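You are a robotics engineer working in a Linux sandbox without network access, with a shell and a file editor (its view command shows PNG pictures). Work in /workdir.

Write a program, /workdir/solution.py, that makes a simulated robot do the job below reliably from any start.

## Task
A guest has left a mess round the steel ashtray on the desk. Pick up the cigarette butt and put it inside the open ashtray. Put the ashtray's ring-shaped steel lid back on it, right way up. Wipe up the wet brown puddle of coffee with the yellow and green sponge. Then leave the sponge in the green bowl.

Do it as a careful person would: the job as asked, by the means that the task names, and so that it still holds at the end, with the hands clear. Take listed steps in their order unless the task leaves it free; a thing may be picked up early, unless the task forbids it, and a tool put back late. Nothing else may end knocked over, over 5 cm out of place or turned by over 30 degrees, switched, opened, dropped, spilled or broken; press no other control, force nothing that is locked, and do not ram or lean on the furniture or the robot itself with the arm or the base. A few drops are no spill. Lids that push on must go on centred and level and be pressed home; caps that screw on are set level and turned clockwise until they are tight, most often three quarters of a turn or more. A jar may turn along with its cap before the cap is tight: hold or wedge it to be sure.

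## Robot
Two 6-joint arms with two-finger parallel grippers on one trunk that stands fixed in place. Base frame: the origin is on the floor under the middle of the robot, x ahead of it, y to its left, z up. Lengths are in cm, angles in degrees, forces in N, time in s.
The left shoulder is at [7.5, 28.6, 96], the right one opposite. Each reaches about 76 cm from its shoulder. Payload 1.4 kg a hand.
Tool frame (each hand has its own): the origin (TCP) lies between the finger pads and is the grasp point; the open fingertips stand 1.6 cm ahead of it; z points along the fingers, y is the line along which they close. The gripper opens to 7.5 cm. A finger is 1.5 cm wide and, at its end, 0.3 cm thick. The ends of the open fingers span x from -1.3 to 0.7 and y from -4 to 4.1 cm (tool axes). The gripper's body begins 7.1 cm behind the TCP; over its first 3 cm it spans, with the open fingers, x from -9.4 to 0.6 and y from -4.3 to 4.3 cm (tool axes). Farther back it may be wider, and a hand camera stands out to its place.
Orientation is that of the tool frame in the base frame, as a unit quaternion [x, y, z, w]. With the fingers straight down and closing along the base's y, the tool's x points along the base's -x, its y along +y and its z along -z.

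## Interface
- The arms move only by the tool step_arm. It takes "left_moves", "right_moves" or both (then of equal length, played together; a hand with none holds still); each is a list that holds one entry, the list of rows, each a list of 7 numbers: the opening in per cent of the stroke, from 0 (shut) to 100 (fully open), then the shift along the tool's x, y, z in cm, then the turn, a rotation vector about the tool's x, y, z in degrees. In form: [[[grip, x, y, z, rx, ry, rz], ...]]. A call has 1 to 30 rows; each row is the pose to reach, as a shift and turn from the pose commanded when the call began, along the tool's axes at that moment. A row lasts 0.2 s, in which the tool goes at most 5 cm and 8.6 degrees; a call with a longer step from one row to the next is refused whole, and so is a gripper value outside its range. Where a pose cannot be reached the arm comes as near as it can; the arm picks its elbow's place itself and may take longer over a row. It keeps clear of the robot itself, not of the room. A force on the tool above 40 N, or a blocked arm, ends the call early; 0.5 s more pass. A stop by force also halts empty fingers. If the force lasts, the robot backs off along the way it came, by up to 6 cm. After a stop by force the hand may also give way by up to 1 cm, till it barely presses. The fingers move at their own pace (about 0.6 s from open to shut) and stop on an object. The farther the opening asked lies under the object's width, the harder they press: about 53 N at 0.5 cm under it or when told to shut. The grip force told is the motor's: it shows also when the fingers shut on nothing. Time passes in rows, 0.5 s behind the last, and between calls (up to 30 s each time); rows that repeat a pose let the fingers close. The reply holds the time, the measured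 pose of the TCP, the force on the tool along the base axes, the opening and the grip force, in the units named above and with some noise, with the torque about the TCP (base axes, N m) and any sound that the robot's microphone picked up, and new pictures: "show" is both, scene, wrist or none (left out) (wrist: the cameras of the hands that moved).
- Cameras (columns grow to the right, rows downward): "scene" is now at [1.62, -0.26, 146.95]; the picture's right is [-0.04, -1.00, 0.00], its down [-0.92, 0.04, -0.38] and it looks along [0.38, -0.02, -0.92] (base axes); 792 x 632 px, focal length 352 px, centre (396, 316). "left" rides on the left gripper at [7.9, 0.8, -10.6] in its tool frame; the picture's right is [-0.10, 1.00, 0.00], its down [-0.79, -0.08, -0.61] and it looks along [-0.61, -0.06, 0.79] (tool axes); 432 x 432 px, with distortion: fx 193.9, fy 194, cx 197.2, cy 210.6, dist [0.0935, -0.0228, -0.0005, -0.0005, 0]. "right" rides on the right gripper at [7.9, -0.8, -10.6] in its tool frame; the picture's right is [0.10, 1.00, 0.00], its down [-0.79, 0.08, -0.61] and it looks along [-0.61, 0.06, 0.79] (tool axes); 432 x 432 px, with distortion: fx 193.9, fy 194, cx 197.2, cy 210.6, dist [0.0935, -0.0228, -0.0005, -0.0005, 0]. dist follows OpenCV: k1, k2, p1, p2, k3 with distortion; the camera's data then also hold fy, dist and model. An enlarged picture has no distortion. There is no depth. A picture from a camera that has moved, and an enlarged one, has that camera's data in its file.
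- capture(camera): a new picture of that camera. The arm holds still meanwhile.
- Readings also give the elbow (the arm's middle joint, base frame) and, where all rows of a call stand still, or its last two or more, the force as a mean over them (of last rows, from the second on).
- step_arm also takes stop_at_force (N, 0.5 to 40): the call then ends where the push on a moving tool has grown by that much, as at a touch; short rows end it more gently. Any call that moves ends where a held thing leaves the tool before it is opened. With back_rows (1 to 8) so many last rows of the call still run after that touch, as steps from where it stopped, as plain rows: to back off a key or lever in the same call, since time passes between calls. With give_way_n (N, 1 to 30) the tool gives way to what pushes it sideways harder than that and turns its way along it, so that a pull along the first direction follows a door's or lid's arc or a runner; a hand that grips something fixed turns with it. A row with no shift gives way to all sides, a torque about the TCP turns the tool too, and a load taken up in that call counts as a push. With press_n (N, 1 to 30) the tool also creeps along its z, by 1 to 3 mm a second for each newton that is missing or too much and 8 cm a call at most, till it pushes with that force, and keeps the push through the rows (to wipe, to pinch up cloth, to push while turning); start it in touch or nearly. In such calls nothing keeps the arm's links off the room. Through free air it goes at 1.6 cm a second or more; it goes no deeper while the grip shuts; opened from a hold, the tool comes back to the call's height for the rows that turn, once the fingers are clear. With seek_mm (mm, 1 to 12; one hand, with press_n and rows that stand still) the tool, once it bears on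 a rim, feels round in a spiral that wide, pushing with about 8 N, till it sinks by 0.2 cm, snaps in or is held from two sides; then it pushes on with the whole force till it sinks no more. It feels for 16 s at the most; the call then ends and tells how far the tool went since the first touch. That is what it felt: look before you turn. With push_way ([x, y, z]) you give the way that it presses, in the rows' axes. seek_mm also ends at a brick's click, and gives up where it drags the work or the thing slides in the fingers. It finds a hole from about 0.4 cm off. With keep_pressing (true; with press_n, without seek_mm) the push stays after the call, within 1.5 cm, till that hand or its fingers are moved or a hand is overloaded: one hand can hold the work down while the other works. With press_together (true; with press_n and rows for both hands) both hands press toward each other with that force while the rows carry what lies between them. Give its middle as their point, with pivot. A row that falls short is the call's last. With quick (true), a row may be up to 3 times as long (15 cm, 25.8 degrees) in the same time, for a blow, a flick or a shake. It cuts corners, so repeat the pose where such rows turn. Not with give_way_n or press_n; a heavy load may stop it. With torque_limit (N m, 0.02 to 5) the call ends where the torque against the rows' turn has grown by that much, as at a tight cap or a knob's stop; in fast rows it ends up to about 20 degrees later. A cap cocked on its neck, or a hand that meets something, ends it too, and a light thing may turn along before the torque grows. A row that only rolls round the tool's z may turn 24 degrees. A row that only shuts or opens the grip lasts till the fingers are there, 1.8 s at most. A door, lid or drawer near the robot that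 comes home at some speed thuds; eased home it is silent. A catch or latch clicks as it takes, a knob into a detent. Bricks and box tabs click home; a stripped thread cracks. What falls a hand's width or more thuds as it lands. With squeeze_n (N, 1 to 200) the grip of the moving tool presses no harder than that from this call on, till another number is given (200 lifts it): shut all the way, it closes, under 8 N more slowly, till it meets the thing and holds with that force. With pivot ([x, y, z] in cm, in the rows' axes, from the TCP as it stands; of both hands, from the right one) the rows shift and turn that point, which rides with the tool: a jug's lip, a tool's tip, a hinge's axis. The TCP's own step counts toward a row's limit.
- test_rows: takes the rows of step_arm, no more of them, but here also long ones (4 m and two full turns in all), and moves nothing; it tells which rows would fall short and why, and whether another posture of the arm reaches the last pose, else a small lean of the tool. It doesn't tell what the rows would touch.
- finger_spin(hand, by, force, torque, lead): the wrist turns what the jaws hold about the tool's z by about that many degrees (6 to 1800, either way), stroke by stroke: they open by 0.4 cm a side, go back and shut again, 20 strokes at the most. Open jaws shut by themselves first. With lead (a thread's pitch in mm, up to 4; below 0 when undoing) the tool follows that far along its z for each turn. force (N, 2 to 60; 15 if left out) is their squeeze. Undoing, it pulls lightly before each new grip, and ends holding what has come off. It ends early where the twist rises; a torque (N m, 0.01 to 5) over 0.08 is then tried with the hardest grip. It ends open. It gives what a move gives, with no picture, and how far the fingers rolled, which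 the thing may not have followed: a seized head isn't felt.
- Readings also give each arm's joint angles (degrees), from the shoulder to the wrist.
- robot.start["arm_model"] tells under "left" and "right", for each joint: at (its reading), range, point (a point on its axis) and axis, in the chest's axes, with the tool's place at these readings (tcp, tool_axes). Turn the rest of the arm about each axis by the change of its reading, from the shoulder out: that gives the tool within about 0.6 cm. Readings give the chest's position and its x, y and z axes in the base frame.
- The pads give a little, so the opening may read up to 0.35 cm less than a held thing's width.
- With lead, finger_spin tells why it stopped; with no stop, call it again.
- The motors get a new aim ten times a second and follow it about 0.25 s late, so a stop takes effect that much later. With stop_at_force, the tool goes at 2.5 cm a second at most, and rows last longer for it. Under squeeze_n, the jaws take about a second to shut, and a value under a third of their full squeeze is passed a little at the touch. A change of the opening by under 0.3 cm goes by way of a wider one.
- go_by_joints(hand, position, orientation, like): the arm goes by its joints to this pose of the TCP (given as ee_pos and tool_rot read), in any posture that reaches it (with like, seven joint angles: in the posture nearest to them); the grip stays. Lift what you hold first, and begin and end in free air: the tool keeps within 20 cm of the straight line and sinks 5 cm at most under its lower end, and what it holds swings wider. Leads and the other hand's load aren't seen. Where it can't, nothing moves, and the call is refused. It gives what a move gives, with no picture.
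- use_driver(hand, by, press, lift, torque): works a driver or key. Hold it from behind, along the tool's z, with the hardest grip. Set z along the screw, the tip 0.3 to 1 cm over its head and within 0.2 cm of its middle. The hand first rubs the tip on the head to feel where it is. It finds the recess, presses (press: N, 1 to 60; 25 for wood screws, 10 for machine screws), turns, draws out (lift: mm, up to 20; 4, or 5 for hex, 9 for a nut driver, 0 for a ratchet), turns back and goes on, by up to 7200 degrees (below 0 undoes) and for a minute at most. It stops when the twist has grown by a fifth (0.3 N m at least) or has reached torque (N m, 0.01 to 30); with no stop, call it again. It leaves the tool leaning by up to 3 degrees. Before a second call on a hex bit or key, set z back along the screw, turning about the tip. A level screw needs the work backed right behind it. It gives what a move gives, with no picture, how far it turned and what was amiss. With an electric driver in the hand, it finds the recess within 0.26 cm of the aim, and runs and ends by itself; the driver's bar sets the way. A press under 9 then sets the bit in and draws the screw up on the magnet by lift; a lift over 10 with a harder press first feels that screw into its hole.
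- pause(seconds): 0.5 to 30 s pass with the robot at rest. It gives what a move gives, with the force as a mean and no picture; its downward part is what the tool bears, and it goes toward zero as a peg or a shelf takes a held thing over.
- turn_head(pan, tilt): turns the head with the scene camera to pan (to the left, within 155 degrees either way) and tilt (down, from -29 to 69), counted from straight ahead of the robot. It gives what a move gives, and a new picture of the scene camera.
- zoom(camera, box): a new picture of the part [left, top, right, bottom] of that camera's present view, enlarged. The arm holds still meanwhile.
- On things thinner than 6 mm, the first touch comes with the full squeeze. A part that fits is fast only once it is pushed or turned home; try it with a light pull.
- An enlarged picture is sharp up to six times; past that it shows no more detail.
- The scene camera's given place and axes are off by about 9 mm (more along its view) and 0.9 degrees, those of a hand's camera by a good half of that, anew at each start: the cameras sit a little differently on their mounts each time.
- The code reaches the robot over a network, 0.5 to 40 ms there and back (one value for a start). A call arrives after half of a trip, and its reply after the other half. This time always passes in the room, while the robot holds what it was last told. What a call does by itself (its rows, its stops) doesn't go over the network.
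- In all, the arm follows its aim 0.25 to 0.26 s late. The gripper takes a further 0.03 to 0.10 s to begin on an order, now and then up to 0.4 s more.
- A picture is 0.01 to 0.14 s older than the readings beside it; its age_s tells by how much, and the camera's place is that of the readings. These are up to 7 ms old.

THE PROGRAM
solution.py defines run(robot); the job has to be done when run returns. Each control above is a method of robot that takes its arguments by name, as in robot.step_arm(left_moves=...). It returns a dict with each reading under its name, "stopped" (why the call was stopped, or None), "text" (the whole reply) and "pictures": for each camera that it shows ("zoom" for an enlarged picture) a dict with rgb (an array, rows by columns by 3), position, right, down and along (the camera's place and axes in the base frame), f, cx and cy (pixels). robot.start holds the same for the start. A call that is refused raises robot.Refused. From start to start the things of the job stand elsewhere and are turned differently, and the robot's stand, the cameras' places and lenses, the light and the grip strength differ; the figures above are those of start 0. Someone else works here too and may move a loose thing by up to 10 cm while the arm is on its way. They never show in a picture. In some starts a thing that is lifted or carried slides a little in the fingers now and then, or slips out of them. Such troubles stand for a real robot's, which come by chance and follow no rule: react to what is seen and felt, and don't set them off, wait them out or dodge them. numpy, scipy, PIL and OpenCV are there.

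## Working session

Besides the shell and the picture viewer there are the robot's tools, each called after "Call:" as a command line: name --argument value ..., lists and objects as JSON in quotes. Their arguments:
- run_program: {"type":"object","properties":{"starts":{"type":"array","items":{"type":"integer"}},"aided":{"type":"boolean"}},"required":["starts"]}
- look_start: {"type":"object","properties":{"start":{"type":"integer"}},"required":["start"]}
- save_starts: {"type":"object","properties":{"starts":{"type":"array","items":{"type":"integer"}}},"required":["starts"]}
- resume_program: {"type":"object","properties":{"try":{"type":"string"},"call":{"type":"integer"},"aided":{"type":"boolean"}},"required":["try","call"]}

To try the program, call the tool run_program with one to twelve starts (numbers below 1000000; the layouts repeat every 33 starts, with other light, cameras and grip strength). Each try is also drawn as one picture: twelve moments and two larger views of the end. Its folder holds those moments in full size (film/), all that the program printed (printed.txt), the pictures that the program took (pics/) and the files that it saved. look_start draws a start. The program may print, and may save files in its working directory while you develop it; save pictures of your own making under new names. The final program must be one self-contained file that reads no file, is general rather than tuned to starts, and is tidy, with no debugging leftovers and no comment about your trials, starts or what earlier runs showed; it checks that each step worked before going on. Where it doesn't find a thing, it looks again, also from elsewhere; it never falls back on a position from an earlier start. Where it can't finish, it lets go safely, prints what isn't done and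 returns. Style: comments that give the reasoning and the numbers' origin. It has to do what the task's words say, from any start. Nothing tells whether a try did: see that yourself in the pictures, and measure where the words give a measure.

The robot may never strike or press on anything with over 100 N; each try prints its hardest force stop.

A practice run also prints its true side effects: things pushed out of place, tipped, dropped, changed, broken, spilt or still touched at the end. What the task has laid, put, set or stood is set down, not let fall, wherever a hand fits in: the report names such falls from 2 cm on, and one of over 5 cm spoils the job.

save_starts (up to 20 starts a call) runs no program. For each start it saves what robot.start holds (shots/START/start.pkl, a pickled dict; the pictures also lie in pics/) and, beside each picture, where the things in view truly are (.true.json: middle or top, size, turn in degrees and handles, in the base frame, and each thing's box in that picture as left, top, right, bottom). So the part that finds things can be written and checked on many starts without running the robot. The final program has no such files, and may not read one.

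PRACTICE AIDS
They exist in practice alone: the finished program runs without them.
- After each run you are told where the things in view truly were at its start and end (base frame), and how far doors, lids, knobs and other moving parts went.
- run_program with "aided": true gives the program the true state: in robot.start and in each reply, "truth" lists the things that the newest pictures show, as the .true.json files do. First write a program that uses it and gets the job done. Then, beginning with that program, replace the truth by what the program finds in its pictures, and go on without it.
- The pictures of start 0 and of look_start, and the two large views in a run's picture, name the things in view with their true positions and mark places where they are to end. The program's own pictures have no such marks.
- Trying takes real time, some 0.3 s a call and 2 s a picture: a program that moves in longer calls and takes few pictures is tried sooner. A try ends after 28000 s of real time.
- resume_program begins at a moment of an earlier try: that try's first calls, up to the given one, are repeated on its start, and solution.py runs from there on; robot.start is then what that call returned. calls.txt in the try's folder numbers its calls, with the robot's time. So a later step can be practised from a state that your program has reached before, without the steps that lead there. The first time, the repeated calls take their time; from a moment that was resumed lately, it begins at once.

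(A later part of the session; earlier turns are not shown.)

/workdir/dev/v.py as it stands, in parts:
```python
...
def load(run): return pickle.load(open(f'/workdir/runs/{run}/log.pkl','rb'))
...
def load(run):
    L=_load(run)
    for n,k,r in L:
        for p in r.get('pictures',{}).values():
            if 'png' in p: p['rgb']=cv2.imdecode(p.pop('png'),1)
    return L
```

Call:
run_program --starts '[33,34,35,36,37,38,39,40,41,43,44,47]' --aided true

```text
start 33: the program ran to its end; ended at 288 s after 210 calls; force stops 0; side effects: none; picture: runs/020_start33/film.png
truly, at the start (base frame, cm): cigarette butt middle [47.0, -25.9, 75.4], turned 108.0 degrees; corner ashtray middle [53.6, -15.8, 76.7], turned 149.0 degrees; corner ashtray lid middle [37.9, -5.3, 75.7], turned 171.0 degrees; sponge middle [37.5, 20.9, 76.6]; slop bowl middle [53.7, 19.2, 78.5], turned 179.0 degrees; yellow flask middle [3.7, -55.7, 82.8], turned 180.0 degrees; crumpled tissue middle [1.4, -63.4, 73.9], its own corners [[-0.3, -59.6, 76.3], [3.9, -59.4, 73.8], [4.9, -65.7, 75.7], [1.1, -66.8, 77.2]], 55% lying open; talc bottle middle [-2.4, -65.9, 78.3], turned -130.0 degrees; middle desk drawer middle [48.0, 3.5, 63.8], slid to 0.0 (shut 0.0, open 29.0); right desk drawer middle [48.4, -36.2, 64.1], slid to 0.0 (shut 0.0, open 29.0)
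truly, at the end (base frame, cm): cigarette butt middle [53.1, -15.4, 75.8], turned -165.0 degrees; corner ashtray middle [53.6, -15.6, 76.7], turned 149.0 degrees; corner ashtray lid middle [53.7, -15.5, 78.3], turned 154.0 degrees; sponge middle [53.8, 19.3, 80.4]; slop bowl middle [53.7, 19.2, 78.5], turned 179.0 degrees; yellow flask middle [3.7, -55.7, 82.8], turned 180.0 degrees; right desk drawer middle [48.4, -36.2, 64.1], slid to 0.0 (shut 0.0, open 29.0); crumpled tissue middle [1.4, -63.4, 73.9], its own corners [[-0.3, -59.6, 76.3], [3.9, -59.4, 73.8], [4.9, -65.7, 75.7], [1.1, -66.8, 77.2]], 55% lying open; talc bottle middle [-2.4, -65.9, 78.3], turned -130.0 degrees
truly, parts that move: middle desk drawer slides from 0 (shut) to 290 (open) mm: 0 at the start, 0 to 0 on the way, 0 at the end; right desk drawer slides from 0 (shut) to 290 (open) mm: 0 at the start, 0 to 0 on the way, 0 at the end; left desk drawer slides from 0 (shut) to 290 (open) mm: 0 at the start, 0 to 0 on the way, 0 at the end; surface cleaner bottle trigger turns from 0 (shut) to 20 (open) degrees: -0 at the start, -0 to -0 on the way, -0 at the end; kettle switch turns from 0 (shut) to 14 (open) degrees: 0 at the start, 0 to 0 on the way, 0 at the end

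start 34: the program ran to its end; ended at 259 s after 189 calls; force stops 0; side effects: none; picture: runs/020_start34/film.png
truly, at the start (base frame, cm): cigarette butt middle [35.5, -19.9, 75.4], turned -174.0 degrees; corner ashtray middle [48.1, -20.4, 76.7], turned 90.0 degrees; corner ashtray lid middle [35.0, -6.3, 75.7], turned -25.0 degrees; sponge middle [33.8, 12.6, 76.6]; slop bowl middle [60.9, 18.7, 78.7], turned -25.0 degrees; middle desk drawer middle [48.0, -1.5, 63.8], slid to 0.0 (shut 0.0, open 29.0)
truly, at the end (base frame, cm): cigarette butt middle [47.9, -20.3, 75.8], turned -172.0 degrees; corner ashtray middle [48.2, -20.1, 76.7], turned 89.0 degrees; corner ashtray lid middle [48.3, -20.0, 78.3], turned -51.0 degrees; sponge middle [60.9, 18.5, 80.8]; slop bowl middle [60.9, 18.7, 78.7], turned -25.0 degrees; yellow flask middle [3.7, -60.7, 82.8], turned 180.0 degrees; right desk drawer middle [48.4, -41.2, 64.1], slid to 0.0 (shut 0.0, open 29.0)
truly, parts that move: middle desk drawer slides from 0 (shut) to 290 (open) mm: 0 at the start, 0 to 0 on the way, 0 at the end; right desk drawer slides from 0 (shut) to 290 (open) mm: 0 at the start, 0 to 0 on the way, 0 at the end; left desk drawer slides from 0 (shut) to 290 (open) mm: 0 at the start, 0 to 0 on the way, 0 at the end; kettle switch turns from 0 (shut) to 14 (open) degrees: 0 at the start, 0 to 0 on the way, 0 at the end; surface cleaner bottle trigger turns from 0 (shut) to 20 (open) degrees: -0 at the start, -0 to -0 on the way, -0 at the end

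start 35: the program ran to its end; ended at 278 s after 197 calls; force stops 0; side effects: none; picture: runs/020_start35/film.png
truly, at the start (base frame, cm): cigarette butt middle [47.2, -13.3, 75.4], turned 76.0 degrees; corner ashtray middle [53.3, -23.8, 76.7], turned 17.0 degrees; corner ashtray lid middle [34.2, -6.2, 75.7], turned 143.0 degrees; sponge middle [33.1, 11.8, 76.6]; slop bowl middle [53.5, 18.0, 78.5], turned 111.0 degrees; middle desk drawer middle [48.0, -1.5, 63.8], slid to 0.0 (shut 0.0, open 29.0)
truly, at the end (base frame, cm): corner ashtray middle [53.2, -23.8, 76.7], turned 17.0 degrees; corner ashtray lid middle [53.1, -23.7, 78.3], turned 110.0 degrees; sponge middle [53.5, 18.0, 80.3]; slop bowl middle [53.5, 18.0, 78.5], turned 111.0 degrees; yellow flask middle [3.7, -60.7, 82.8], turned 180.0 degrees; right desk drawer middle [48.4, -41.2, 64.1], slid to 0.0 (shut 0.0, open 29.0)
truly, parts that move: middle desk drawer slides from 0 (shut) to 290 (open) mm: 0 at the start, 0 to 0 on the way, 0 at the end; right desk drawer slides from 0 (shut) to 290 (open) mm: 0 at the start, 0 to 0 on the way, 0 at the end; left desk drawer slides from 0 (shut) to 290 (open) mm: 0 at the start, 0 to 0 on the way, 0 at the end; kettle switch turns from 0 (shut) to 14 (open) degrees: 0 at the start, 0 to 0 on the way, 0 at the end; surface cleaner bottle trigger turns from 0 (shut) to 20 (open) degrees: -0 at the start, -0 to -0 on the way, -0 at the end

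start 36: the program ran to its end; ended at 714 s after 527 calls; force stops 0; side effects: none; picture: runs/020_start36/film.png
truly, at the start (base frame, cm): cigarette butt middle [49.0, -21.8, 75.4], turned -25.0 degrees; corner ashtray middle [66.5, -21.1, 76.7], turned 169.0 degrees; corner ashtray lid middle [41.5, -13.0, 75.7], turned -178.0 degrees; sponge middle [39.2, 14.7, 76.6]; slop bowl middle [51.6, 14.2, 78.5], turned -90.0 degrees
truly, at the end (base frame, cm): cigarette butt middle [68.6, -20.4, 75.8], turned -5.0 degrees; corner ashtray middle [68.7, -20.3, 76.7], turned 156.0 degrees; corner ashtray lid middle [68.5, -20.3, 78.3], turned 93.0 degrees; sponge middle [51.7, 14.1, 81.2]; slop bowl middle [51.6, 14.2, 78.5], turned -90.0 degrees
truly, parts that move: right desk drawer slides from 0 (shut) to 290 (open) mm: 0 at the start, 0 to 0 on the way, 0 at the end; middle desk drawer slides from 0 (shut) to 290 (open) mm: 0 at the start, 0 to 0 on the way, 0 at the end; left desk drawer slides from 0 (shut) to 290 (open) mm: 0 at the start, 0 to 0 on the way, 0 at the end

start 37: the program ran to its end; ended at 280 s after 203 calls; force stops 0; side effects: none; picture: runs/020_start37/film.png
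truly, at the start (base frame, cm): cigarette butt middle [50.3, -5.5, 75.4], turned 47.0 degrees; corner ashtray middle [59.8, -0.3, 76.7], turned -29.0 degrees; corner ashtray lid middle [37.2, 8.3, 75.7], turned 172.0 degrees; sponge middle [40.2, 34.1, 76.6]; slop bowl middle [58.2, 24.5, 78.5], turned -27.0 degrees; right desk drawer middle [48.4, -31.2, 64.1], slid to 0.0 (shut 0.0, open 29.0); middle desk drawer middle [48.0, 8.5, 63.8], slid to 0.0 (shut 0.0, open 29.0)
truly, at the end (base frame, cm): cigarette butt middle [60.3, 0.5, 75.8], turned 26.0 degrees; corner ashtray middle [59.8, -0.3, 76.7], turned -29.0 degrees; corner ashtray lid middle [59.8, -0.3, 78.3], turned 152.0 degrees; sponge middle [58.2, 24.5, 80.3]; slop bowl middle [58.2, 24.5, 78.5], turned -27.0 degrees; yellow flask middle [3.7, -50.7, 82.8], turned 180.0 degrees; crumpled tissue middle [1.4, -58.4, 73.9], its own corners [[-0.3, -54.6, 76.3], [3.9, -54.4, 73.8], [4.9, -60.7, 75.7], [1.1, -61.8, 77.2]], 55% lying open; right desk drawer middle [48.4, -31.2, 64.1], slid to 0.0 (shut 0.0, open 29.0)
truly, parts that move: right desk drawer slides from 0 (shut) to 290 (open) mm: 0 at the start, 0 to 0 on the way, 0 at the end; middle desk drawer slides from 0 (shut) to 290 (open) mm: 0 at the start, 0 to 0 on the way, 0 at the end; socket switch turns from -7 (shut) to 7 (open) degrees: -7 at the start, -7 to -7 on the way, -7 at the end; left desk drawer slides from 0 (shut) to 290 (open) mm: 0 at the start, 0 to 0 on the way, 0 at the end; surface cleaner bottle trigger turns from 0 (shut) to 20 (open) degrees: -0 at the start, -0 to -0 on the way, -0 at the end

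start 38: the program ran to its end; ended at 294 s after 209 calls; force stops 0; side effects: none; picture: runs/020_start38/film.png
truly, at the start (base frame, cm): cigarette butt middle [49.9, -18.5, 75.4], turned 62.0 degrees; corner ashtray middle [59.8, -12.3, 76.7], turned -96.0 degrees; corner ashtray lid middle [41.3, -4.0, 75.7], turned -169.0 degrees; sponge middle [40.2, 24.0, 76.6]; slop bowl middle [69.8, 13.4, 78.5], turned 156.0 degrees
truly, at the end (base frame, cm): cigarette butt middle [60.0, -12.8, 75.8], turned 30.0 degrees; corner ashtray middle [59.7, -13.8, 76.7], turned -86.0 degrees; corner ashtray lid middle [59.8, -14.0, 78.3], turned -176.0 degrees; sponge middle [70.2, 13.3, 79.9]; slop bowl middle [69.8, 13.4, 78.5], turned 156.0 degrees; yellow flask middle [8.7, -60.7, 82.8], turned 180.0 degrees
truly, parts that move: right desk drawer slides from 0 (shut) to 290 (open) mm: 0 at the start, 0 to 0 on the way, 0 at the end; middle desk drawer slides from 0 (shut) to 290 (open) mm: 0 at the start, 0 to 0 on the way, 0 at the end; left desk drawer slides from 0 (shut) to 290 (open) mm: 0 at the start, 0 to 0 on the way, 0 at the end; kettle switch turns from 0 (shut) to 14 (open) degrees: 0 at the start, 0 to 0 on the way, 0 at the end; surface cleaner bottle trigger turns from 0 (shut) to 20 (open) degrees: -0 at the start, -0 to -0 on the way, -0 at the end

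start 39: the program ran to its end; ended at 298 s after 214 calls; force stops 0; side effects: none; picture: runs/020_start39/film.png
truly, at the start (base frame, cm): cigarette butt middle [42.1, -31.1, 75.4], turned -57.0 degrees; corner ashtray middle [52.1, -19.7, 76.7], turned -25.0 degrees; corner ashtray lid middle [35.2, -5.5, 75.7], turned -54.0 degrees; sponge middle [35.9, 8.7, 76.6]; slop bowl middle [43.2, 30.9, 78.5], turned 161.0 degrees; middle desk drawer middle [48.0, 3.5, 63.8], slid to 0.0 (shut 0.0, open 29.0)
truly, at the end (base frame, cm): cigarette butt middle [52.7, -20.0, 75.8], turned 9.0 degrees; corner ashtray middle [52.1, -19.7, 76.7], turned -25.0 degrees; corner ashtray lid middle [52.0, -19.8, 78.3], turned -82.0 degrees; sponge middle [43.2, 30.9, 80.3]; slop bowl middle [43.2, 30.9, 78.5], turned 161.0 degrees; yellow flask middle [3.7, -55.7, 82.8], turned 180.0 degrees; crumpled tissue middle [1.4, -63.4, 73.9], its own corners [[-0.3, -59.6, 76.3], [3.9, -59.4, 73.8], [4.9, -65.7, 75.7], [1.1, -66.8, 77.2]], 55% lying open; right desk drawer middle [48.4, -36.2, 64.1], slid to 0.0 (shut 0.0, open 29.0)
truly, parts that move: middle desk drawer slides from 0 (shut) to 290 (open) mm: 0 at the start, 0 to 0 on the way, 0 at the end; right desk drawer slides from 0 (shut) to 290 (open) mm: 0 at the start, 0 to 0 on the way, 0 at the end; socket switch turns from -7 (shut) to 7 (open) degrees: -7 at the start, -7 to -7 on the way, -7 at the end; left desk drawer slides from 0 (shut) to 290 (open) mm: 0 at the start, 0 to 0 on the way, 0 at the end; kettle switch turns from 0 (shut) to 14 (open) degrees: 0 at the start, 0 to 0 on the way, 0 at the end; kettle lid turns from 0 (shut) to 82 (open) degrees: -0 at the start, -0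 to -0 on the way, -0 at the end

start 40: the program ran to its end; ended at 347 s after 257 calls; force stops 0; side effects: none; picture: runs/020_start40/film.png
truly, at the start (base frame, cm): cigarette butt middle [36.6, -20.9, 75.4], turned 44.0 degrees; corner ashtray middle [57.9, -12.2, 76.7], turned -115.0 degrees; corner ashtray lid middle [41.5, -1.7, 75.7], turned 101.0 degrees; sponge middle [39.5, 29.0, 76.6]; slop bowl middle [67.5, 31.5, 78.9], turned -106.0 degrees; yellow flask middle [8.7, -50.7, 82.8], turned 180.0 degrees
truly, at the end (base frame, cm): cigarette butt middle [58.9, -12.1, 75.8], turned 10.0 degrees; corner ashtray middle [58.2, -12.4, 76.7], turned -118.0 degrees; corner ashtray lid middle [58.1, -12.5, 78.3], turned 97.0 degrees; sponge middle [67.5, 31.6, 81.3]; slop bowl middle [67.5, 31.6, 78.9], turned -106.0 degrees; yellow flask middle [8.7, -50.7, 82.8], turned 180.0 degrees; talc bottle middle [2.6, -60.9, 78.3], turned -130.0 degrees; black case lid middle [1.2, -65.9, 80.8], turned to -0.0 degrees (shut 0.0, open 120.0); black flip-top case middle [1.2, -65.9, 75.7], turned 180.0 degrees
truly, parts that move: black case lid turns from 0 (shut) to 120 (open) degrees: -0 at the start, -0 to -0 on the way, -0 at the end; right desk drawer slides from 0 (shut) to 290 (open) mm: 0 at the start, 0 to 0 on the way, 0 at the end; socket switch turns from -7 (shut) to 7 (open) degrees: -7 at the start, -7 to -7 on the way, -7 at the end; middle desk drawer slides from 0 (shut) to 290 (open) mm: 0 at the start, 0 to 0 on the way, 0 at the end; left desk drawer slides from 0 (shut) to 290 (open) mm: 0 at the start, 0 to 0 on the way, 0 at the end; surface cleaner bottle trigger turns from 0 (shut) to 20 (open) degrees: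 -0 at the start, -0 to -0 on the way, -0 at the end

start 41: the program ran to its end; ended at 272 s after 193 calls; force stops 0; side effects: none; picture: runs/020_start41/film.png
truly, at the start (base frame, cm): cigarette butt middle [46.8, -26.3, 75.4], turned 38.0 degrees; corner ashtray middle [57.6, -17.1, 76.7], turned 93.0 degrees; corner ashtray lid middle [40.9, -10.0, 75.7], turned 173.0 degrees; sponge middle [39.9, 16.8, 76.6]; slop bowl middle [57.5, 24.0, 78.5], turned -123.0 degrees; yellow flask middle [8.7, -60.7, 82.8], turned 180.0 degrees; crumpled tissue middle [6.4, -68.4, 73.9], its own corners [[4.7, -64.6, 76.3], [8.9, -64.4, 73.8], [9.9, -70.7, 75.7], [6.1, -71.8, 77.2]], 55% lying open
truly, at the end (base frame, cm): cigarette butt middle [58.2, -16.7, 75.8], turned 14.0 degrees; corner ashtray middle [57.7, -17.1, 76.7], turned 94.0 degrees; corner ashtray lid middle [57.8, -17.1, 78.3], turned 159.0 degrees; sponge middle [57.5, 24.0, 80.4]; slop bowl middle [57.5, 24.0, 78.5], turned -123.0 degrees; yellow flask middle [8.7, -60.7, 82.8], turned 180.0 degrees
truly, parts that move: right desk drawer slides from 0 (shut) to 290 (open) mm: 0 at the start, 0 to 0 on the way, 0 at the end; middle desk drawer slides from 0 (shut) to 290 (open) mm: 0 at the start, 0 to 0 on the way, 0 at the end; left desk drawer slides from 0 (shut) to 290 (open) mm: 0 at the start, 0 to 0 on the way, 0 at the end; surface cleaner bottle trigger turns from 0 (shut) to 20 (open) degrees: -0 at the start, -0 to -0 on the way, -0 at the end; kettle switch turns from 0 (shut) to 14 (open) degrees: 0 at the start, 0 to 0 on the way, 0 at the end

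start 43: the program ran to its end; ended at 263 s after 194 calls; force stops 0; side effects: none; picture: runs/020_start43/film.png
truly, at the start (base frame, cm): cigarette butt middle [53.4, -20.6, 75.4], turned -20.0 degrees; corner ashtray middle [55.3, -11.7, 76.7], turned -32.0 degrees; corner ashtray lid middle [33.5, 1.1, 75.7], turned 101.0 degrees; sponge middle [49.9, 17.4, 76.6]; slop bowl middle [65.9, 21.8, 78.7], turned -114.0 degrees; middle desk drawer middle [48.0, 3.5, 63.8], slid to 0.0 (shut 0.0, open 29.0); right desk drawer middle [48.4, -36.2, 64.1], slid to 0.0 (shut 0.0, open 29.0)
truly, at the end (base frame, cm): cigarette butt middle [55.8, -11.3, 75.8], turned 20.0 degrees; corner ashtray middle [55.3, -11.7, 76.7], turned -32.0 degrees; corner ashtray lid middle [55.4, -11.7, 78.3], turned 77.0 degrees; sponge middle [66.1, 21.6, 81.1]; slop bowl middle [66.0, 21.8, 78.7], turned -114.0 degrees; yellow flask middle [3.7, -55.7, 82.8], turned 180.0 degrees; right desk drawer middle [48.4, -36.2, 64.1], slid to 0.0 (shut 0.0, open 29.0); talc bottle middle [-2.4, -65.9, 78.3], turned -130.0 degrees
truly, parts that move: middle desk drawer slides from 0 (shut) to 290 (open) mm: 0 at the start, 0 to 0 on the way, 0 at the end; right desk drawer slides from 0 (shut) to 290 (open) mm: 0 at the start, 0 to 0 on the way, 0 at the end; socket switch turns from -7 (shut) to 7 (open) degrees: -7 at the start, -7 to -7 on the way, -7 at the end; left desk drawer slides from 0 (shut) to 290 (open) mm: 0 at the start, 0 to 0 on the way, 0 at the end; kettle switch turns from 0 (shut) to 14 (open) degrees: 0 at the start, 0 to 0 on the way, 0 at the end; surface cleaner bottle trigger turns from 0 (shut) to 20 (open) degrees: -0 at the start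, -0 to -0 on the way, -0 at the end

start 44: the program ran to its end; ended at 269 s after 194 calls; force stops 0; side effects: none; picture: runs/020_start44/film.png
truly, at the start (base frame, cm): cigarette butt middle [40.8, -18.2, 75.4], turned -110.0 degrees; corner ashtray middle [52.9, -11.6, 76.7], turned -120.0 degrees; corner ashtray lid middle [39.6, 11.2, 75.7], turned -117.0 degrees; sponge middle [42.1, 32.7, 76.6]; slop bowl middle [67.3, 28.5, 78.7], turned 158.0 degrees; middle desk drawer middle [53.0, 8.5, 63.8], slid to 0.0 (shut 0.0, open 29.0)
truly, at the end (base frame, cm): cigarette butt middle [52.2, -11.6, 75.8], turned -164.0 degrees; corner ashtray middle [52.9, -11.6, 76.7], turned -120.0 degrees; corner ashtray lid middle [53.0, -11.7, 78.3], turned -149.0 degrees; sponge middle [67.3, 28.4, 81.1]; slop bowl middle [67.3, 28.5, 78.7], turned 158.0 degrees; flask cap middle [8.7, -50.7, 92.6], turned 180.0 degrees; yellow flask middle [8.7, -50.7, 82.8], turned 180.0 degrees; black flip-top case middle [1.2, -65.9, 75.7], turned 180.0 degrees
truly, parts that move: middle desk drawer slides from 0 (shut) to 290 (open) mm: 0 at the start, 0 to 0 on the way, 0 at the end; right desk drawer slides from 0 (shut) to 290 (open) mm: 0 at the start, 0 to 0 on the way, 0 at the end; socket switch turns from -7 (shut) to 7 (open) degrees: -7 at the start, -7 to -7 on the way, -7 at the end; left desk drawer slides from 0 (shut) to 290 (open) mm: 0 at the start, 0 to 0 on the way, 0 at the end; surface cleaner bottle trigger turns from 0 (shut) to 20 (open) degrees: -0 at the start, -0 to -0 on the way, -0 at the end

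start 47: the program ran to its end; ended at 276 s after 200 calls; force stops 0; side effects: none; picture: runs/020_start47/film.png
truly, at the start (base frame, cm): cigarette butt middle [44.9, -19.0, 75.4], turned -91.0 degrees; corner ashtray middle [57.5, -11.0, 76.7], turned 99.0 degrees; corner ashtray lid middle [41.3, -6.0, 75.7], turned 167.0 degrees; sponge middle [39.6, 18.6, 76.6]; slop bowl middle [60.9, 23.6, 78.7], turned 9.0 degrees; middle desk drawer middle [48.0, 3.5, 63.8], slid to 0.0 (shut 0.0, open 29.0)
truly, at the end (base frame, cm): cigarette butt middle [57.3, -11.0, 75.8], turned -163.0 degrees; corner ashtray middle [57.9, -10.8, 76.7], turned 99.0 degrees; corner ashtray lid middle [58.0, -10.8, 78.3], turned 156.0 degrees; sponge middle [60.9, 23.5, 80.6]; slop bowl middle [60.9, 23.6, 78.7], turned 9.0 degrees; yellow flask middle [3.7, -55.7, 82.8], turned 180.0 degrees; crumpled tissue middle [1.4, -63.4, 73.9], its own corners [[-0.3, -59.6, 76.3], [3.9, -59.4, 73.8], [4.9, -65.7, 75.7], [1.1, -66.8, 77.2]], 55% lying open; right desk drawer middle [48.4, -36.2, 64.1], slid to 0.0 (shut 0.0, open 29.0); talc bottle middle [-2.4, -65.9, 78.3], turned -130.0 degrees
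truly, parts that move: middle desk drawer slides from 0 (shut) to 290 (open) mm: 0 at the start, 0 to 0 on the way, 0 at the end; right desk drawer slides from 0 (shut) to 290 (open) mm: 0 at the start, 0 to 0 on the way, 0 at the end; socket switch turns from -7 (shut) to 7 (open) degrees: -7 at the start, -7 to -7 on the way, -7 at the end; left desk drawer slides from 0 (shut) to 290 (open) mm: 0 at the start, 0 to 0 on the way, 0 at the end; kettle switch turns from 0 (shut) to 14 (open) degrees: 0 at the start, 0 to 0 on the way, 0 at the end; surface cleaner bottle trigger turns from 0 (shut) to 20 (open) degrees: -0 at the start, -0 to -0 on the way, -0 at the end
```

```bash
cd /workdir/dev; for s in 33 34 35 36 37 38 39 40 41 43 44 47; do echo == $s; grep 'TROUBLE\|STOP\|plan lid\|film\|Error\|PRINT' ../runs/020_start$s/notes.txt | grep -v 'left hand): the held' | cut -c1-120; done; cat moves.py; python3 - <<'E'
import sys; sys.path.insert(0,'/workdir/dev')
import pickle
L=pickle.load(open('/workdir/runs/020_start35/log.pkl','rb'))
print([(i,t['centre']) for i,(n,k,r) in enumerate(L) for t in r.get('truth') or [] if t['name']=='cigarette butt'][-3:])
E
```

```text
== 33
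57 plan lid right [0.45 3.5  1.6 ] [ 31.91  36.78 107.39  16.74   2.9   -1.55]
59 TROUBLE a thing seems to have been moved
69 plan lid right [0.45 3.5  1.6 ] [ 24.57  28.46 122.2   10.27   3.21  -2.4 ]
176 film [-0.61 -0.01  0.62  0.81] [-1.72 -1.19  1.05  1.43]
== 34
55 plan lid right [0.45 3.5  1.6 ] [ 32.31  34.63 110.85  17.81   0.96  -1.7 ]
154 film [-0.57  0.05  0.64  0.93] [-1.5  -0.9   1.15  1.53]
== 35
64 plan lid right [0.45 3.5  1.6 ] [ 32.67  32.39 115.07  14.91   3.69  -2.15]
165 film [-0.8  -0.18  0.5   0.81] [-1.79 -1.06  0.96  1.38]
== 36
22 TROUBLE a thing seems to have been moved
58 TROUBLE a thing seems to have been moved
85 plan lid right [0.45 3.5  1.6 ] [ 21.14  24.12 136.98 -15.82   2.99  -1.79]
160 plan lid right [0.45 3.5  1.6 ] [  1.09  57.    70.97  11.81  22.77 -26.35]
162 TROUBLE a thing seems to have been moved
174 plan lid right [0.45 3.5  1.6 ] [  0.95  57.34  70.27  12.52  23.19 -26.28]
178 TROUBLE a thing seems to have been moved
190 plan lid right [0.45 3.5  1.6 ] [  1.94  56.25  72.5   10.19  19.87 -26.96]
275 plan lid right [0.45 3.5  1.6 ] [  3.84  54.49  75.68   7.37  10.24 -13.12]
359 plan lid right [0.45 3.5  1.6 ] [  4.12  52.12  82.61  -1.07  10.43 -12.99]
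420 TROUBLE a thing seems to have been moved
498 film [-0.58  0.02  0.65  0.83] [-1.74 -0.98  1.06  1.58]
== 37
57 plan lid right [0.45 3.5  1.6 ] [ 46.44  41.54 106.02  -4.97   3.5    0.35]
167 film [-1.77  0.05  1.35  1.81] [-3.44 -2.44  2.11  3.58]
== 38
58 plan lid right [0.45 3.5  1.6 ] [ 34.11  37.76 107.81   7.76   1.85  -0.89]
109 TROUBLE a thing seems to have been moved
175 film [-0.63  0.03  0.74  0.95] [-1.69 -1.02  1.17  1.53]
== 39
56 plan lid right [0.45 3.5  1.6 ] [ 33.99  30.02 119.07  13.83   1.52  -2.16]
116 TROUBLE a thing seems to have been moved
179 film [-0.75 -0.03  1.19  1.43] [-2.77 -1.87  0.89  1.46]
== 40
57 plan lid right [0.45 3.5  1.6 ] [ 34.12  40.95 101.47  11.61   0.65  -0.84]
103 plan lid right [0.45 3.5  1.6 ] [14.65 56.44 64.37 35.47 -1.65 14.81]
221 film [-1.26 -0.35  0.68  0.97] [-2.2  -1.61  0.67  1.37]
== 41
56 plan lid right [0.45 3.5  1.6 ] [ 24.19  34.4  111.7   14.81   2.57  -1.73]
158 film [-0.77 -0.02  0.65  0.89] [-1.95 -1.11  1.19  1.63]
== 43
57 plan lid right [0.45 3.5  1.6 ] [ 42.87  37.88 106.64  11.5    2.37  -1.03]
158 film [-0.68 -0.07  0.55  3.48] [-1.66 -1.01  1.05  1.42]
== 44
57 plan lid right [0.45 3.5  1.6 ] [47.18 58.72 65.75 36.35  0.9  -0.3 ]
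158 film [-1.02 -0.24  0.41  0.7 ] [-1.51 -1.12  0.95  1.49]
== 47
60 plan lid right [0.45 3.5  1.6 ] [ 31.76  36.91 110.17   4.24  -1.6   -1.23]
165 film [-0.6   0.11  1.13  1.45] [-2.26 -1.38  0.75  1.6 ]
import sys,pickle,numpy as np
np.set_printoptions(precision=1,suppress=True)
def moves(run,names=('corner ashtray','slop bowl'),least=.25,a=0,b=9999):
    L=pickle.load(open(f'/workdir/runs/{run}/log.pkl','rb')); T={}; ee=None
    for i,(n,k,r) in enumerate(L):
        if 'left_ee_pos' in r: ee=(np.array(r['left_ee_pos']),np.array(r['right_ee_pos']))
        for t in r.get('truth') or []:
            if t['name'] in names:
                o=T.get(t['name']); c=np.array(t['centre'])
                if o and np.linalg.norm(c-o[1])>least and a<=i<=b: print(f'  {run} {o[0]}->{i}',t['name'].split()[-1],o[1],c,t.get('tilt'),*ee)
                T[t['name']]=(i,c)
if __name__=='__main__':
    if len(sys.argv)>2 and sys.argv[2].isdigit(): moves(sys.argv[1],('corner ashtray','slop bowl','sponge','corner ashtray lid','cigarette butt'),.25,int(sys.argv[2]),int(sys.argv[3]))
    else:
        for r in sys.argv[1:]: moves(r)
[(195, [54.1, -23.2, 75.8]), (196, [54.1, -23.2, 75.8]), (197, [54.1, -23.2, 75.8])]
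```

```bash
cd /workdir/dev; python3 moves.py 020_start36 020_start38 020_start40;  awk '$1<=160' ../runs/020_start36/notes.txt | grep -v 'lower\|butt?\|tip\|bowl\|sponge' | cut -c1-170
```

```text
  020_start36 56->57 ashtray [ 66.5 -21.1  76.7] [ 67.8 -20.9  76.7] 0 [20.8 40.5 98.1] [ 64.6 -20.6  82. ]
  020_start36 121->122 ashtray [ 67.8 -20.9  76.7] [ 67.3 -20.9  76.7] 0 [20.8 40.5 98.1] [ 67.  -24.7  81. ]
  020_start36 147->148 ashtray [ 67.4 -20.9  76.7] [ 67.8 -20.8  76.7] 0 [20.8 40.5 98.1] [ 68.6 -24.3  80.7]
  020_start36 288->289 ashtray [ 67.9 -20.8  76.7] [ 68.7 -20.4  76.7] 0 [20.9 40.5 98.1] [ 68.5 -24.3  81.4]
  020_start38 149->150 ashtray [ 59.7 -12.3  76.7] [ 59.7 -13.5  76.7] 0 [54.2 -4.5 76.9] [ 22.7 -35.9  98. ]
  020_start38 197->198 bowl [70.1 13.3 78.7] [69.8 13.4 78.5] 0 [70.  13.3 81.2] [ 22.7 -35.9  98. ]
  020_start40 117->118 ashtray [ 58.  -12.2  76.7] [ 58.2 -12.4  76.7] 0 [20.8 40.6 97.9] [ 58.1 -15.3  79.5]
6   fit 1 lid head [ 40.19 -12.81  72.73] n [ 1.71 -0.34] d [ 0.94 -0.61 -2.27] s 0.78 true [41.5, -13.0, 75.7] 0
7   fit 2 ashtray head [ 64.66 -20.74  72.85] n [ 1.28 -0.08] d [ 1.61 -0.49 -2.15] s 0.76 true [66.5, -21.1, 76.7] 0
9 advance -2.69
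12   fit 5 lid head [ 38.61 -12.81  74.99] n [ 1.75 -0.28] d [-0.29  0.09 -0.01] s 0.77 true [41.5, -13.0, 75.7] 0
13   fit 6 ashtray head [ 63.18 -20.75  74.98] n [ 1.39 -0.03] d [-0.22 -0.15 -0.02] s 0.79 true [66.5, -21.1, 76.7] 0
15 cost -0.92
15 plan butt right 3.2 [ 8.25 50.81 81.49 47.7   0.   33.4 ]
20 mount right [ 0.3   0.27 -0.39 -0.01  0.09  0.23] [ 0.26  0.04  0.1   0.06 -0.47 -0.39  0.16  0.3 ]
22 sight [ 49.55 -21.15  75.  ] shift [3.78 0.38 0.  ] sag [0. 0. 0.]
22 TROUBLE a thing seems to have been moved
30   fit 9 lid head [ 38.67 -12.83  74.89] n [ 1.42 -0.25] d [-0.23  0.07 -0.11] s 0.78 true [41.5, -13.0, 75.7] 0
31   fit 10 ashtray head [ 63.12 -20.73  75.05] n [ 1.41 -0.07] d [-0.28 -0.13  0.05] s 0.79 true [66.5, -21.1, 76.7] 0
33 cost -0.92
33 plan butt right 3.2 [ 8.25 50.81 81.49 47.7   0.   33.4 ]
35 sight [ 49.54 -21.16  75.  ] shift [3.78 0.37 0.  ] sag [0. 0. 0.]
37 sight [ 49.28 -21.32  75.  ] shift [3.51 0.21 0.  ] sag [0. 0. 0.]
47 sight [ 48.54 -21.13  75.02] shift [2.77 0.4  0.02] sag [ 0.  0. -0.]
47 butt off [-0.83  0.17  0.  ] -0.2 -0.72
54 sight [ 48.53 -21.02  75.05] shift [2.76 0.52 0.05] sag [ 0.  0. -0.]
54 butt off [0.12 0.25 0.  ] 0.27 1.02
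55 take 0.71 [ 49.12 -21.16  76.63] [-1.51 -0.55  3.31]
55 cost 0.65
58   fit 12 ashtray hand [ 69.34 -20.06  76.81] n [-3.93 -1.94] d [3.33 0.18 1.76] s 0.62 true [67.8, -20.9, 76.7] 0
58 sight [ 68.97 -20.24  76.48] shift [5.72 0.51 1.48] sag [-1.29  4.19 -0.  ]
58 TROUBLE a thing seems to have been moved
66   fit 14 lid head [ 38.6  -12.8   75.02] n [ 1.61 -0.63] d [-0.3   0.1   0.02] s 0.77 true [41.5, -13.0, 75.7] 0
67   fit 15 ashtray head [ 64.49 -20.46  75.01] n [ 0.87 -0.92] d [-0.31  0.14  0.01] s 0.82 true [67.8, -20.9, 76.7] 0
68 cost 0.86
71   fit 17 ashtray hand [ 69.35 -19.98  76.8 ] n [-5.41 -2.53] d [2.04 0.02 1.74] s 0.64 true [67.8, -20.9, 76.7] 0
71 sight [ 68.7  -20.28  76.61] shift [4.15 0.24 1.61] sag [-1.64  5.76 -0.  ]
73   fit 18 ashtray hand [ 68.33 -20.78  76.88] n [ 0.7  -0.02] d [-0.37 -0.5   0.27] s 0.63 true [67.8, -20.9, 76.7] 0
73 sight [ 68.33 -20.78  76.88] shift [ 3.82 -0.26  1.88] sag [-1.64  5.76 -0.  ]
82   fit 20 lid head [ 38.65 -12.82  74.92] n [ 1.52 -0.39] d [-0.25  0.08 -0.08] s 0.77 true [41.5, -13.0, 75.7] 0
83   fit 21 ashtray head [ 64.37 -20.45  75.12] n [ 1.43 -0.6 ] d [-0.43  0.15  0.12] s 0.79 true [67.8, -20.9, 76.7] 0
85 lid on? [-25.9   7.7   0. ] 0.0
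85 cost -1.67
85 plan lid right [0.45 3.5  1.6 ] [ 21.14  24.12 136.98 -15.82   2.99  -1.79]
87   fit 23 lid hand [ 41.5  -12.    76.28] n [0.73 1.04] d [-0.97  1.08 -0.6 ] s 0.69 true [41.5, -13.0, 75.7] 0
87 sight [ 41.61 -11.85  76.34] shift [2.95 0.97 1.34] sag [-0.9   4.71  0.02]
89   fit 24 lid hand [ 41.58 -11.76  76.2 ] n [-0.41 -0.52] d [-0.03  0.1  -0.13] s 0.64 true [41.5, -13.0, 75.7] 0
89 sight [ 41.55 -11.8   76.18] shift [2.89 1.02 1.18] sag [-1.23  5.29  0.01]
97   fit 25 lid hand [ 41.52 -11.85  76.16] n [-0.09  0.03] d [-0.03 -0.05 -0.02] s 0.55 true [41.5, -13.0, 75.7] 0
97 sight [ 41.52 -11.85  76.16] shift [2.86 0.97 1.16] sag [-1.23  5.29  0.01]
97 lid off [ 0.01  0.04 -0.15]
98 take 3.27 [ 42.68 -15.14  77.94] [-2.03 -0.96  4.43]
100   fit 26 lid hand [ 41.84 -11.86  78.12] n [ 0.32 -1.41] d [0.46 0.08 0.16] s 0.59 true [41.8, -13.0, 77.5] 1
100 load [0.15 3.36 1.79] [-0.48 -0.02 -0.88] 3.27
100 cost 0.0
103   fit 27 lid hand [ 66.49 -19.59  83.3 ] n [ 1.29 -1.87] d [-0.04  0.01  0.15] s 0.58 true [63.8, -19.9, 80.2] 6
103 load [0.11 3.37 1.64] [-0.49 -0.05 -0.87] 3.24
104   fit 28 lid head [ 61.92 -19.62  80.15] n [ 4.28 -1.38] d [-1.71  0.94 -1.99] s 0.53 true [64.6, -19.8, 81.5] 4
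104 offset [-4.27  1.42  7.14] was [-0.93 -0.05  7.14]
106   fit 29 ashtray hand [ 69.76 -21.23  75.45] n [-1.23  2.55] d [-1.04 -0.16 -0.71] s 0.5 true [67.8, -20.9, 76.7] 0
106 sight [ 69.76 -21.23  75.45] shift [ 5.13 -0.56  0.45] sag [-1.23  5.29  0.01]
107   fit 30 ashtray head [ 64.03 -20.43  74.56] n [0.22 0.05] d [-0.53  0.08 -0.44] s 0.41 true [67.8, -20.9, 76.7] 0
108   fit 31 lid head [ 62.41 -20.89  80.39] n [2.97 0.38] d [ 0.1  -0.16 -0.71] s 0.51 true [65.9, -21.4, 80.7] 1
108 offset [-2.7  -0.15  6.1 ] was [-2.26 -0.22  6.1 ]
110   fit 32 lid hand [ 68.33 -21.29  79.85] n [-0.92 -0.22] d [ 0.02  0.03 -0.01] s 0.57 true [66.7, -21.5, 79.1] 0
110 load [0.1  3.39 1.66] [-0.48 -0.06 -0.88] 3.24
111   fit 33 lid head [ 62.96 -20.78  79.21] n [-0.43 -0.85] d [ 0.22 -0.12 -0.2 ] s 0.51 true [66.7, -21.5, 79.1] 0
111 offset [-1.78 -0.23  4.41] was [-1.82 -0.14  4.41]
120   fit 34 lid head [ 63.32 -20.87  78.63] n [-1.2  -2.11] d [ 0.5  -0.2  -0.18] s 0.56 true [66.9, -21.4, 79.0] 4
120 offset [-1.43 -0.36  3.81] was [-1.73 -0.16  3.81]
129   fit 35 lid head [ 62.57 -20.67  78.58] n [-0.69 -0.13] d [-0.19 -0.03 -0.1 ] s 0.4 true [66.5, -21.4, 78.8] 10
138   fit 36 lid head [ 62.69 -20.74  78.4 ] n [-0.83 -0.73] d [-0.22 -0.07 -0.28] s 0.4 true [66.5, -21.4, 78.8] 10
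147 down [-1.45 -0.15  1.08] [-10.14  -1.05   2.78]
148 down [-1.03 -0.03  1.04] [-11.64  -0.9    3.77]
156   fit 38 lid head [ 64.63 -21.3   77.01] n [-8.66 -6.88] d [-1.92  0.7   2.01] s 0.64 true [66.8, -21.4, 78.8] 11
157   fit 39 ashtray head [34.16 16.66 74.14] n [-1.78 -1.4 ] d [-0.19  0.16 -0.86] s 0.25 true [67.8, -20.8, 76.7] 0
158   fit 40 ashtray head [34.33 14.12 79.1 ] n [-0.34  9.99] d [-0.02 -2.38  4.1 ] s 0.29 true [67.8, -20.8, 76.7] 0
160   fit 42 lid head [ 64.6  -21.28  77.05] n [-8.75 -6.6 ] d [-0.03  0.02  0.03] s 0.71 true [66.8, -21.4, 78.8] 11
160 lid on? [-0.83 -0.47  3.05] 11.03
160 cost 1.08
160 plan lid right [0.45 3.5  1.6 ] [  1.09  57.    70.97  11.81  22.77 -26.35]
```

```bash
cd /workdir/dev; awk '$1>=40 && $1<=104' ../runs/020_start40/notes.txt | grep -v 'lower\|butt?\|tip\|bowl\|sponge' | cut -c1-170; echo;  awk '$1>=56 && $1<=94' ../runs/020_start38/notes.txt | grep -v 'lower\|butt?\|tip\|bowl\|sponge' | cut -c1-170
```

```text
40   fit 9 ashtray hand [ 58.01 -11.58  75.65] n [-0.31  0.42] d [-0.07  0.26  0.12] s 0.64 true [57.9, -12.2, 76.7] 0
40 sight [ 58.01 -11.58  75.65] shift [0.17 0.56 0.65] sag [-0.26  2.97 -0.  ]
54   fit 11 lid head [41.86 -1.33 74.88] n [ 0.65 -1.08] d [ 0.16  0.02 -0.12] s 0.78 true [41.5, -1.7, 75.7] 0
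55   fit 12 ashtray head [ 57.61 -11.98  75.25] n [ 0.09 -1.49] d [-0.19  0.22  0.25] s 0.77 true [57.9, -12.2, 76.7] 0
57 lid on? [-16.    10.75   0.  ] 0.0
57 cost -1.79
57 plan lid right [0.45 3.5  1.6 ] [ 34.12  40.95 101.47  11.61   0.65  -0.84]
59   fit 14 lid hand [41.36 -0.7  75.52] n [-0.17  0.66] d [-0.62  0.09 -0.13] s 0.7 true [41.5, -1.7, 75.7] 0
59 sight [41.34 -0.61 75.56] shift [-0.47  0.75  0.56] sag [0.38 2.73 0.02]
61   fit 15 lid hand [41.35 -0.54 75.57] n [ 0.31 -0.17] d [0.01 0.07 0.01] s 0.66 true [41.5, -1.7, 75.7] 0
61 sight [41.37 -0.56 75.56] shift [-0.44  0.8   0.56] sag [0.06 2.57 0.01]
70   fit 16 lid hand [41.34 -0.55 75.49] n [-0.06 -0.23] d [-0.03  0.01 -0.06] s 0.58 true [41.5, -1.7, 75.7] 0
70 sight [41.34 -0.55 75.49] shift [-0.47  0.8   0.49] sag [0.06 2.57 0.01]
70 lid off [ 0.17  0.09 -0.16]
71 take 3.3 [43.01 -3.57 77.31] [-2.49 -2.06  3.34]
73   fit 17 lid hand [41.38 -0.61 77.31] n [ 0.88 -1.47] d [0.21 0.08 0.15] s 0.63 true [41.5, -1.7, 77.4] 2
73 load [0.1  3.37 1.78] [-0.38 -0.03 -0.92] 3.3
73 cost 0.0
76   fit 18 lid hand [ 57.25 -11.38  82.82] n [ 0.1  -0.27] d [ 0.03  0.   -0.01] s 0.63 true [56.9, -11.8, 83.1] 0
76 load [0.08 3.36 1.8 ] [-0.38 -0.03 -0.92] 3.3
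77   fit 19 lid head [ 57.37 -11.78  81.81] n [ 0.56 -0.73] d [-0.35  0.4  -0.52] s 0.63 true [56.9, -11.8, 83.1] 0
77 offset [-0.86  0.4   7.33] was [-0.09 -0.07  7.33]
79   fit 20 ashtray hand [ 58.07 -11.84  75.03] n [2.12 1.16] d [-0.04 -0.05 -0.46] s 0.62 true [57.9, -12.2, 76.7] 0
79 sight [ 58.07 -11.84  75.03] shift [0.39 0.34 0.03] sag [0.06 2.57 0.01]
80   fit 21 ashtray head [ 57.76 -12.1   74.96] n [ 0.16 -0.29] d [-0.05  0.02 -0.04] s 0.75 true [57.9, -12.2, 76.7] 0
81   fit 22 lid head [ 57.68 -12.05  81.57] n [ 0.95 -0.25] d [ 0.16  0.   -0.59] s 0.61 true [57.6, -12.1, 82.5] 0
81 offset [-0.6   0.17  7.16] was [-0.29  0.06  7.16]
83   fit 23 lid hand [ 58.11 -11.9   78.75] n [ 0.83 -0.12] d [-0.03 -0.02  0.02] s 0.58 true [57.9, -12.3, 79.0] 1
83 load [0.11 3.35 1.76] [-0.38 -0.04 -0.92] 3.3
84   fit 24 lid head [ 57.85 -12.16  78.22] n [ 2.06 -0.38] d [ 0.43 -0.02 -0.5 ] s 0.57 true [57.9, -12.3, 79.0] 1
84 offset [-0.31  0.03  3.72] was [-0.4  -0.03  3.72]
87   fit 25 lid head [ 58.18 -12.22  78.3 ] n [ 1.23 -0.13] d [ 0.32 -0.07 -0.6 ] s 0.59 true [58.2, -12.3, 79.1] 0
87 offset [-0.08 -0.01  3.9 ] was [ 0.04 -0.03  3.9 ]
88 down [-0.12  0.11  1.09] [-7.42 -1.92  3.67]
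89 down [-0.04  0.14  0.94] [-6.97 -2.15  5.04]
97   fit 27 lid head [ 58.75 -12.28  77.25] n [ 5.05 -3.67] d [-1.85  0.27  2.25] s 0.66 true [58.3, -12.3, 78.8] 6
98   fit 28 ashtray head [72.23 32.01 76.82] n [ 3.34 -2.45] d [-2.02 -0.59  1.82] s 0.3 true [58.0, -12.2, 76.7] 0
99   fit 29 ashtray head [41.32 28.89 74.31] n [ 1.56 -1.19] d [ 0.67  0.14 -0.69] s 0.35 true [58.0, -12.2, 76.7] 0
100   fit 30 ashtray head [75.24 32.38 73.43] n [-18.34   4.12] d [ 0.99 -0.22 -1.57] s 0.34 true [58.0, -12.2, 76.7] 0
101   fit 31 ashtray head [39.73 28.5  75.23] n [14.74  0.86] d [-0.92 -0.25  0.23] s 0.32 true [58.0, -12.2, 76.7] 0
103   fit 33 lid head [ 58.73 -12.27  77.28] n [ 5.13 -3.79] d [-0.02  0.    0.02] s 0.68 true [58.3, -12.3, 78.8] 6
103 lid on? [ 0.3  -0.03  3.05] 6.39
103 cost 1.01
103 plan lid right [0.45 3.5  1.6 ] [14.65 56.44 64.37 35.47 -1.65 14.81]

56   fit 12 ashtray head [58.69 -9.99 74.9 ] n [ 0.44 -0.53] d [-0.16  0.11 -0.1 ] s 0.75 true [59.8, -12.3, 76.7] 0
58 lid on? [-18.35   8.03   0.  ] 0.0
58 cost -1.66
58 plan lid right [0.45 3.5  1.6 ] [ 34.11  37.76 107.81   7.76   1.85  -0.89]
60   fit 14 lid hand [41.54 -4.1  74.49] n [0.49 0.96] d [-0.19  0.53 -0.11] s 0.67 true [41.3, -4.0, 75.7] 0
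60 sight [41.61 -3.97 74.54] shift [ 1.32 -1.99 -0.46] sag [-0.64 -3.22 -0.02]
62   fit 15 lid hand [41.6  -4.01 74.5 ] n [-0.12 -0.42] d [-0.01 -0.05 -0.03] s 0.66 true [41.3, -4.0, 75.7] 0
62 sight [41.59 -4.05 74.48] shift [ 1.3  -2.07 -0.52] sag [-0.94 -2.9  -0.01]
71   fit 16 lid hand [41.63 -4.05 74.47] n [-0.13 -0.23] d [ 0.04 -0.   -0.02] s 0.58 true [41.3, -4.0, 75.7] 0
71 sight [41.63 -4.05 74.47] shift [ 1.34 -2.08 -0.53] sag [-0.94 -2.9  -0.01]
71 lid off [ 0.14  0.02 -0.17]
72 take 3.23 [43.39 -7.06 76.24] [-1.88 -1.08  3.67]
74   fit 17 lid hand [41.73 -4.2  76.18] n [ 0.52 -0.19] d [ 0.31 -0.01  0.06] s 0.57 true [41.4, -4.1, 77.3] 1
74 load [0.34 3.29 1.76] [-0.49 -0.01 -0.87] 3.23
74 cost 0.0
77   fit 18 lid hand [ 60.04 -11.9   81.63] n [-0.44 -0.31] d [ 0.09  0.08 -0.04] s 0.55 true [59.6, -11.8, 82.8] 0
77 load [0.26 3.34 1.85] [-0.48 -0.01 -0.88] 3.23
78   fit 19 lid head [58.88 -9.56 81.63] n [ 0.51 -0.2 ] d [ 0.18  0.26 -0.54] s 0.61 true [59.6, -11.8, 82.8] 0
78 offset [-0.2   0.52  7.16] was [0.06 0.19 7.16]
80   fit 20 ashtray hand [ 60.   -12.68  74.61] n [1.96 0.58] d [-0.23 -0.25  0.14] s 0.61 true [59.8, -12.3, 76.7] 0
80 sight [ 60.   -12.68  74.61] shift [ 1.47 -2.64 -0.39] sag [-0.94 -2.9  -0.01]
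81   fit 21 ashtray head [ 58.65 -10.    75.01] n [ 0.01 -0.2 ] d [0.01 0.01 0.01] s 0.72 true [59.8, -12.3, 76.7] 0
82   fit 22 lid head [58.76 -9.87 81.38] n [ 1.44 -0.37] d [ 0.2  -0.25 -0.28] s 0.58 true [59.6, -12.1, 82.5] 1
82 offset [-0.07  0.17  6.66] was [-0.07  0.38  6.66]
84   fit 23 lid hand [ 60.01 -12.3   78.62] n [-0.04 -0.11] d [ 0.04  0.04 -0.03] s 0.58 true [59.5, -12.2, 79.9] 1
84 load [0.23 3.36 1.9 ] [-0.48 -0.02 -0.88] 3.23
85   fit 24 lid head [58.76 -9.95 78.68] n [ 1.4  -0.36] d [ 0.23 -0.07 -0.33] s 0.59 true [59.5, -12.2, 79.9] 1
85 offset [-0.1   0.1   4.01] was [-0.1   0.13  4.01]
86 down [-0.13  0.13  0.19] [-0.49  0.06  1.6 ]
87 down [ 0.04  0.13 -0.08] [-4.07 -0.37  2.64]
```

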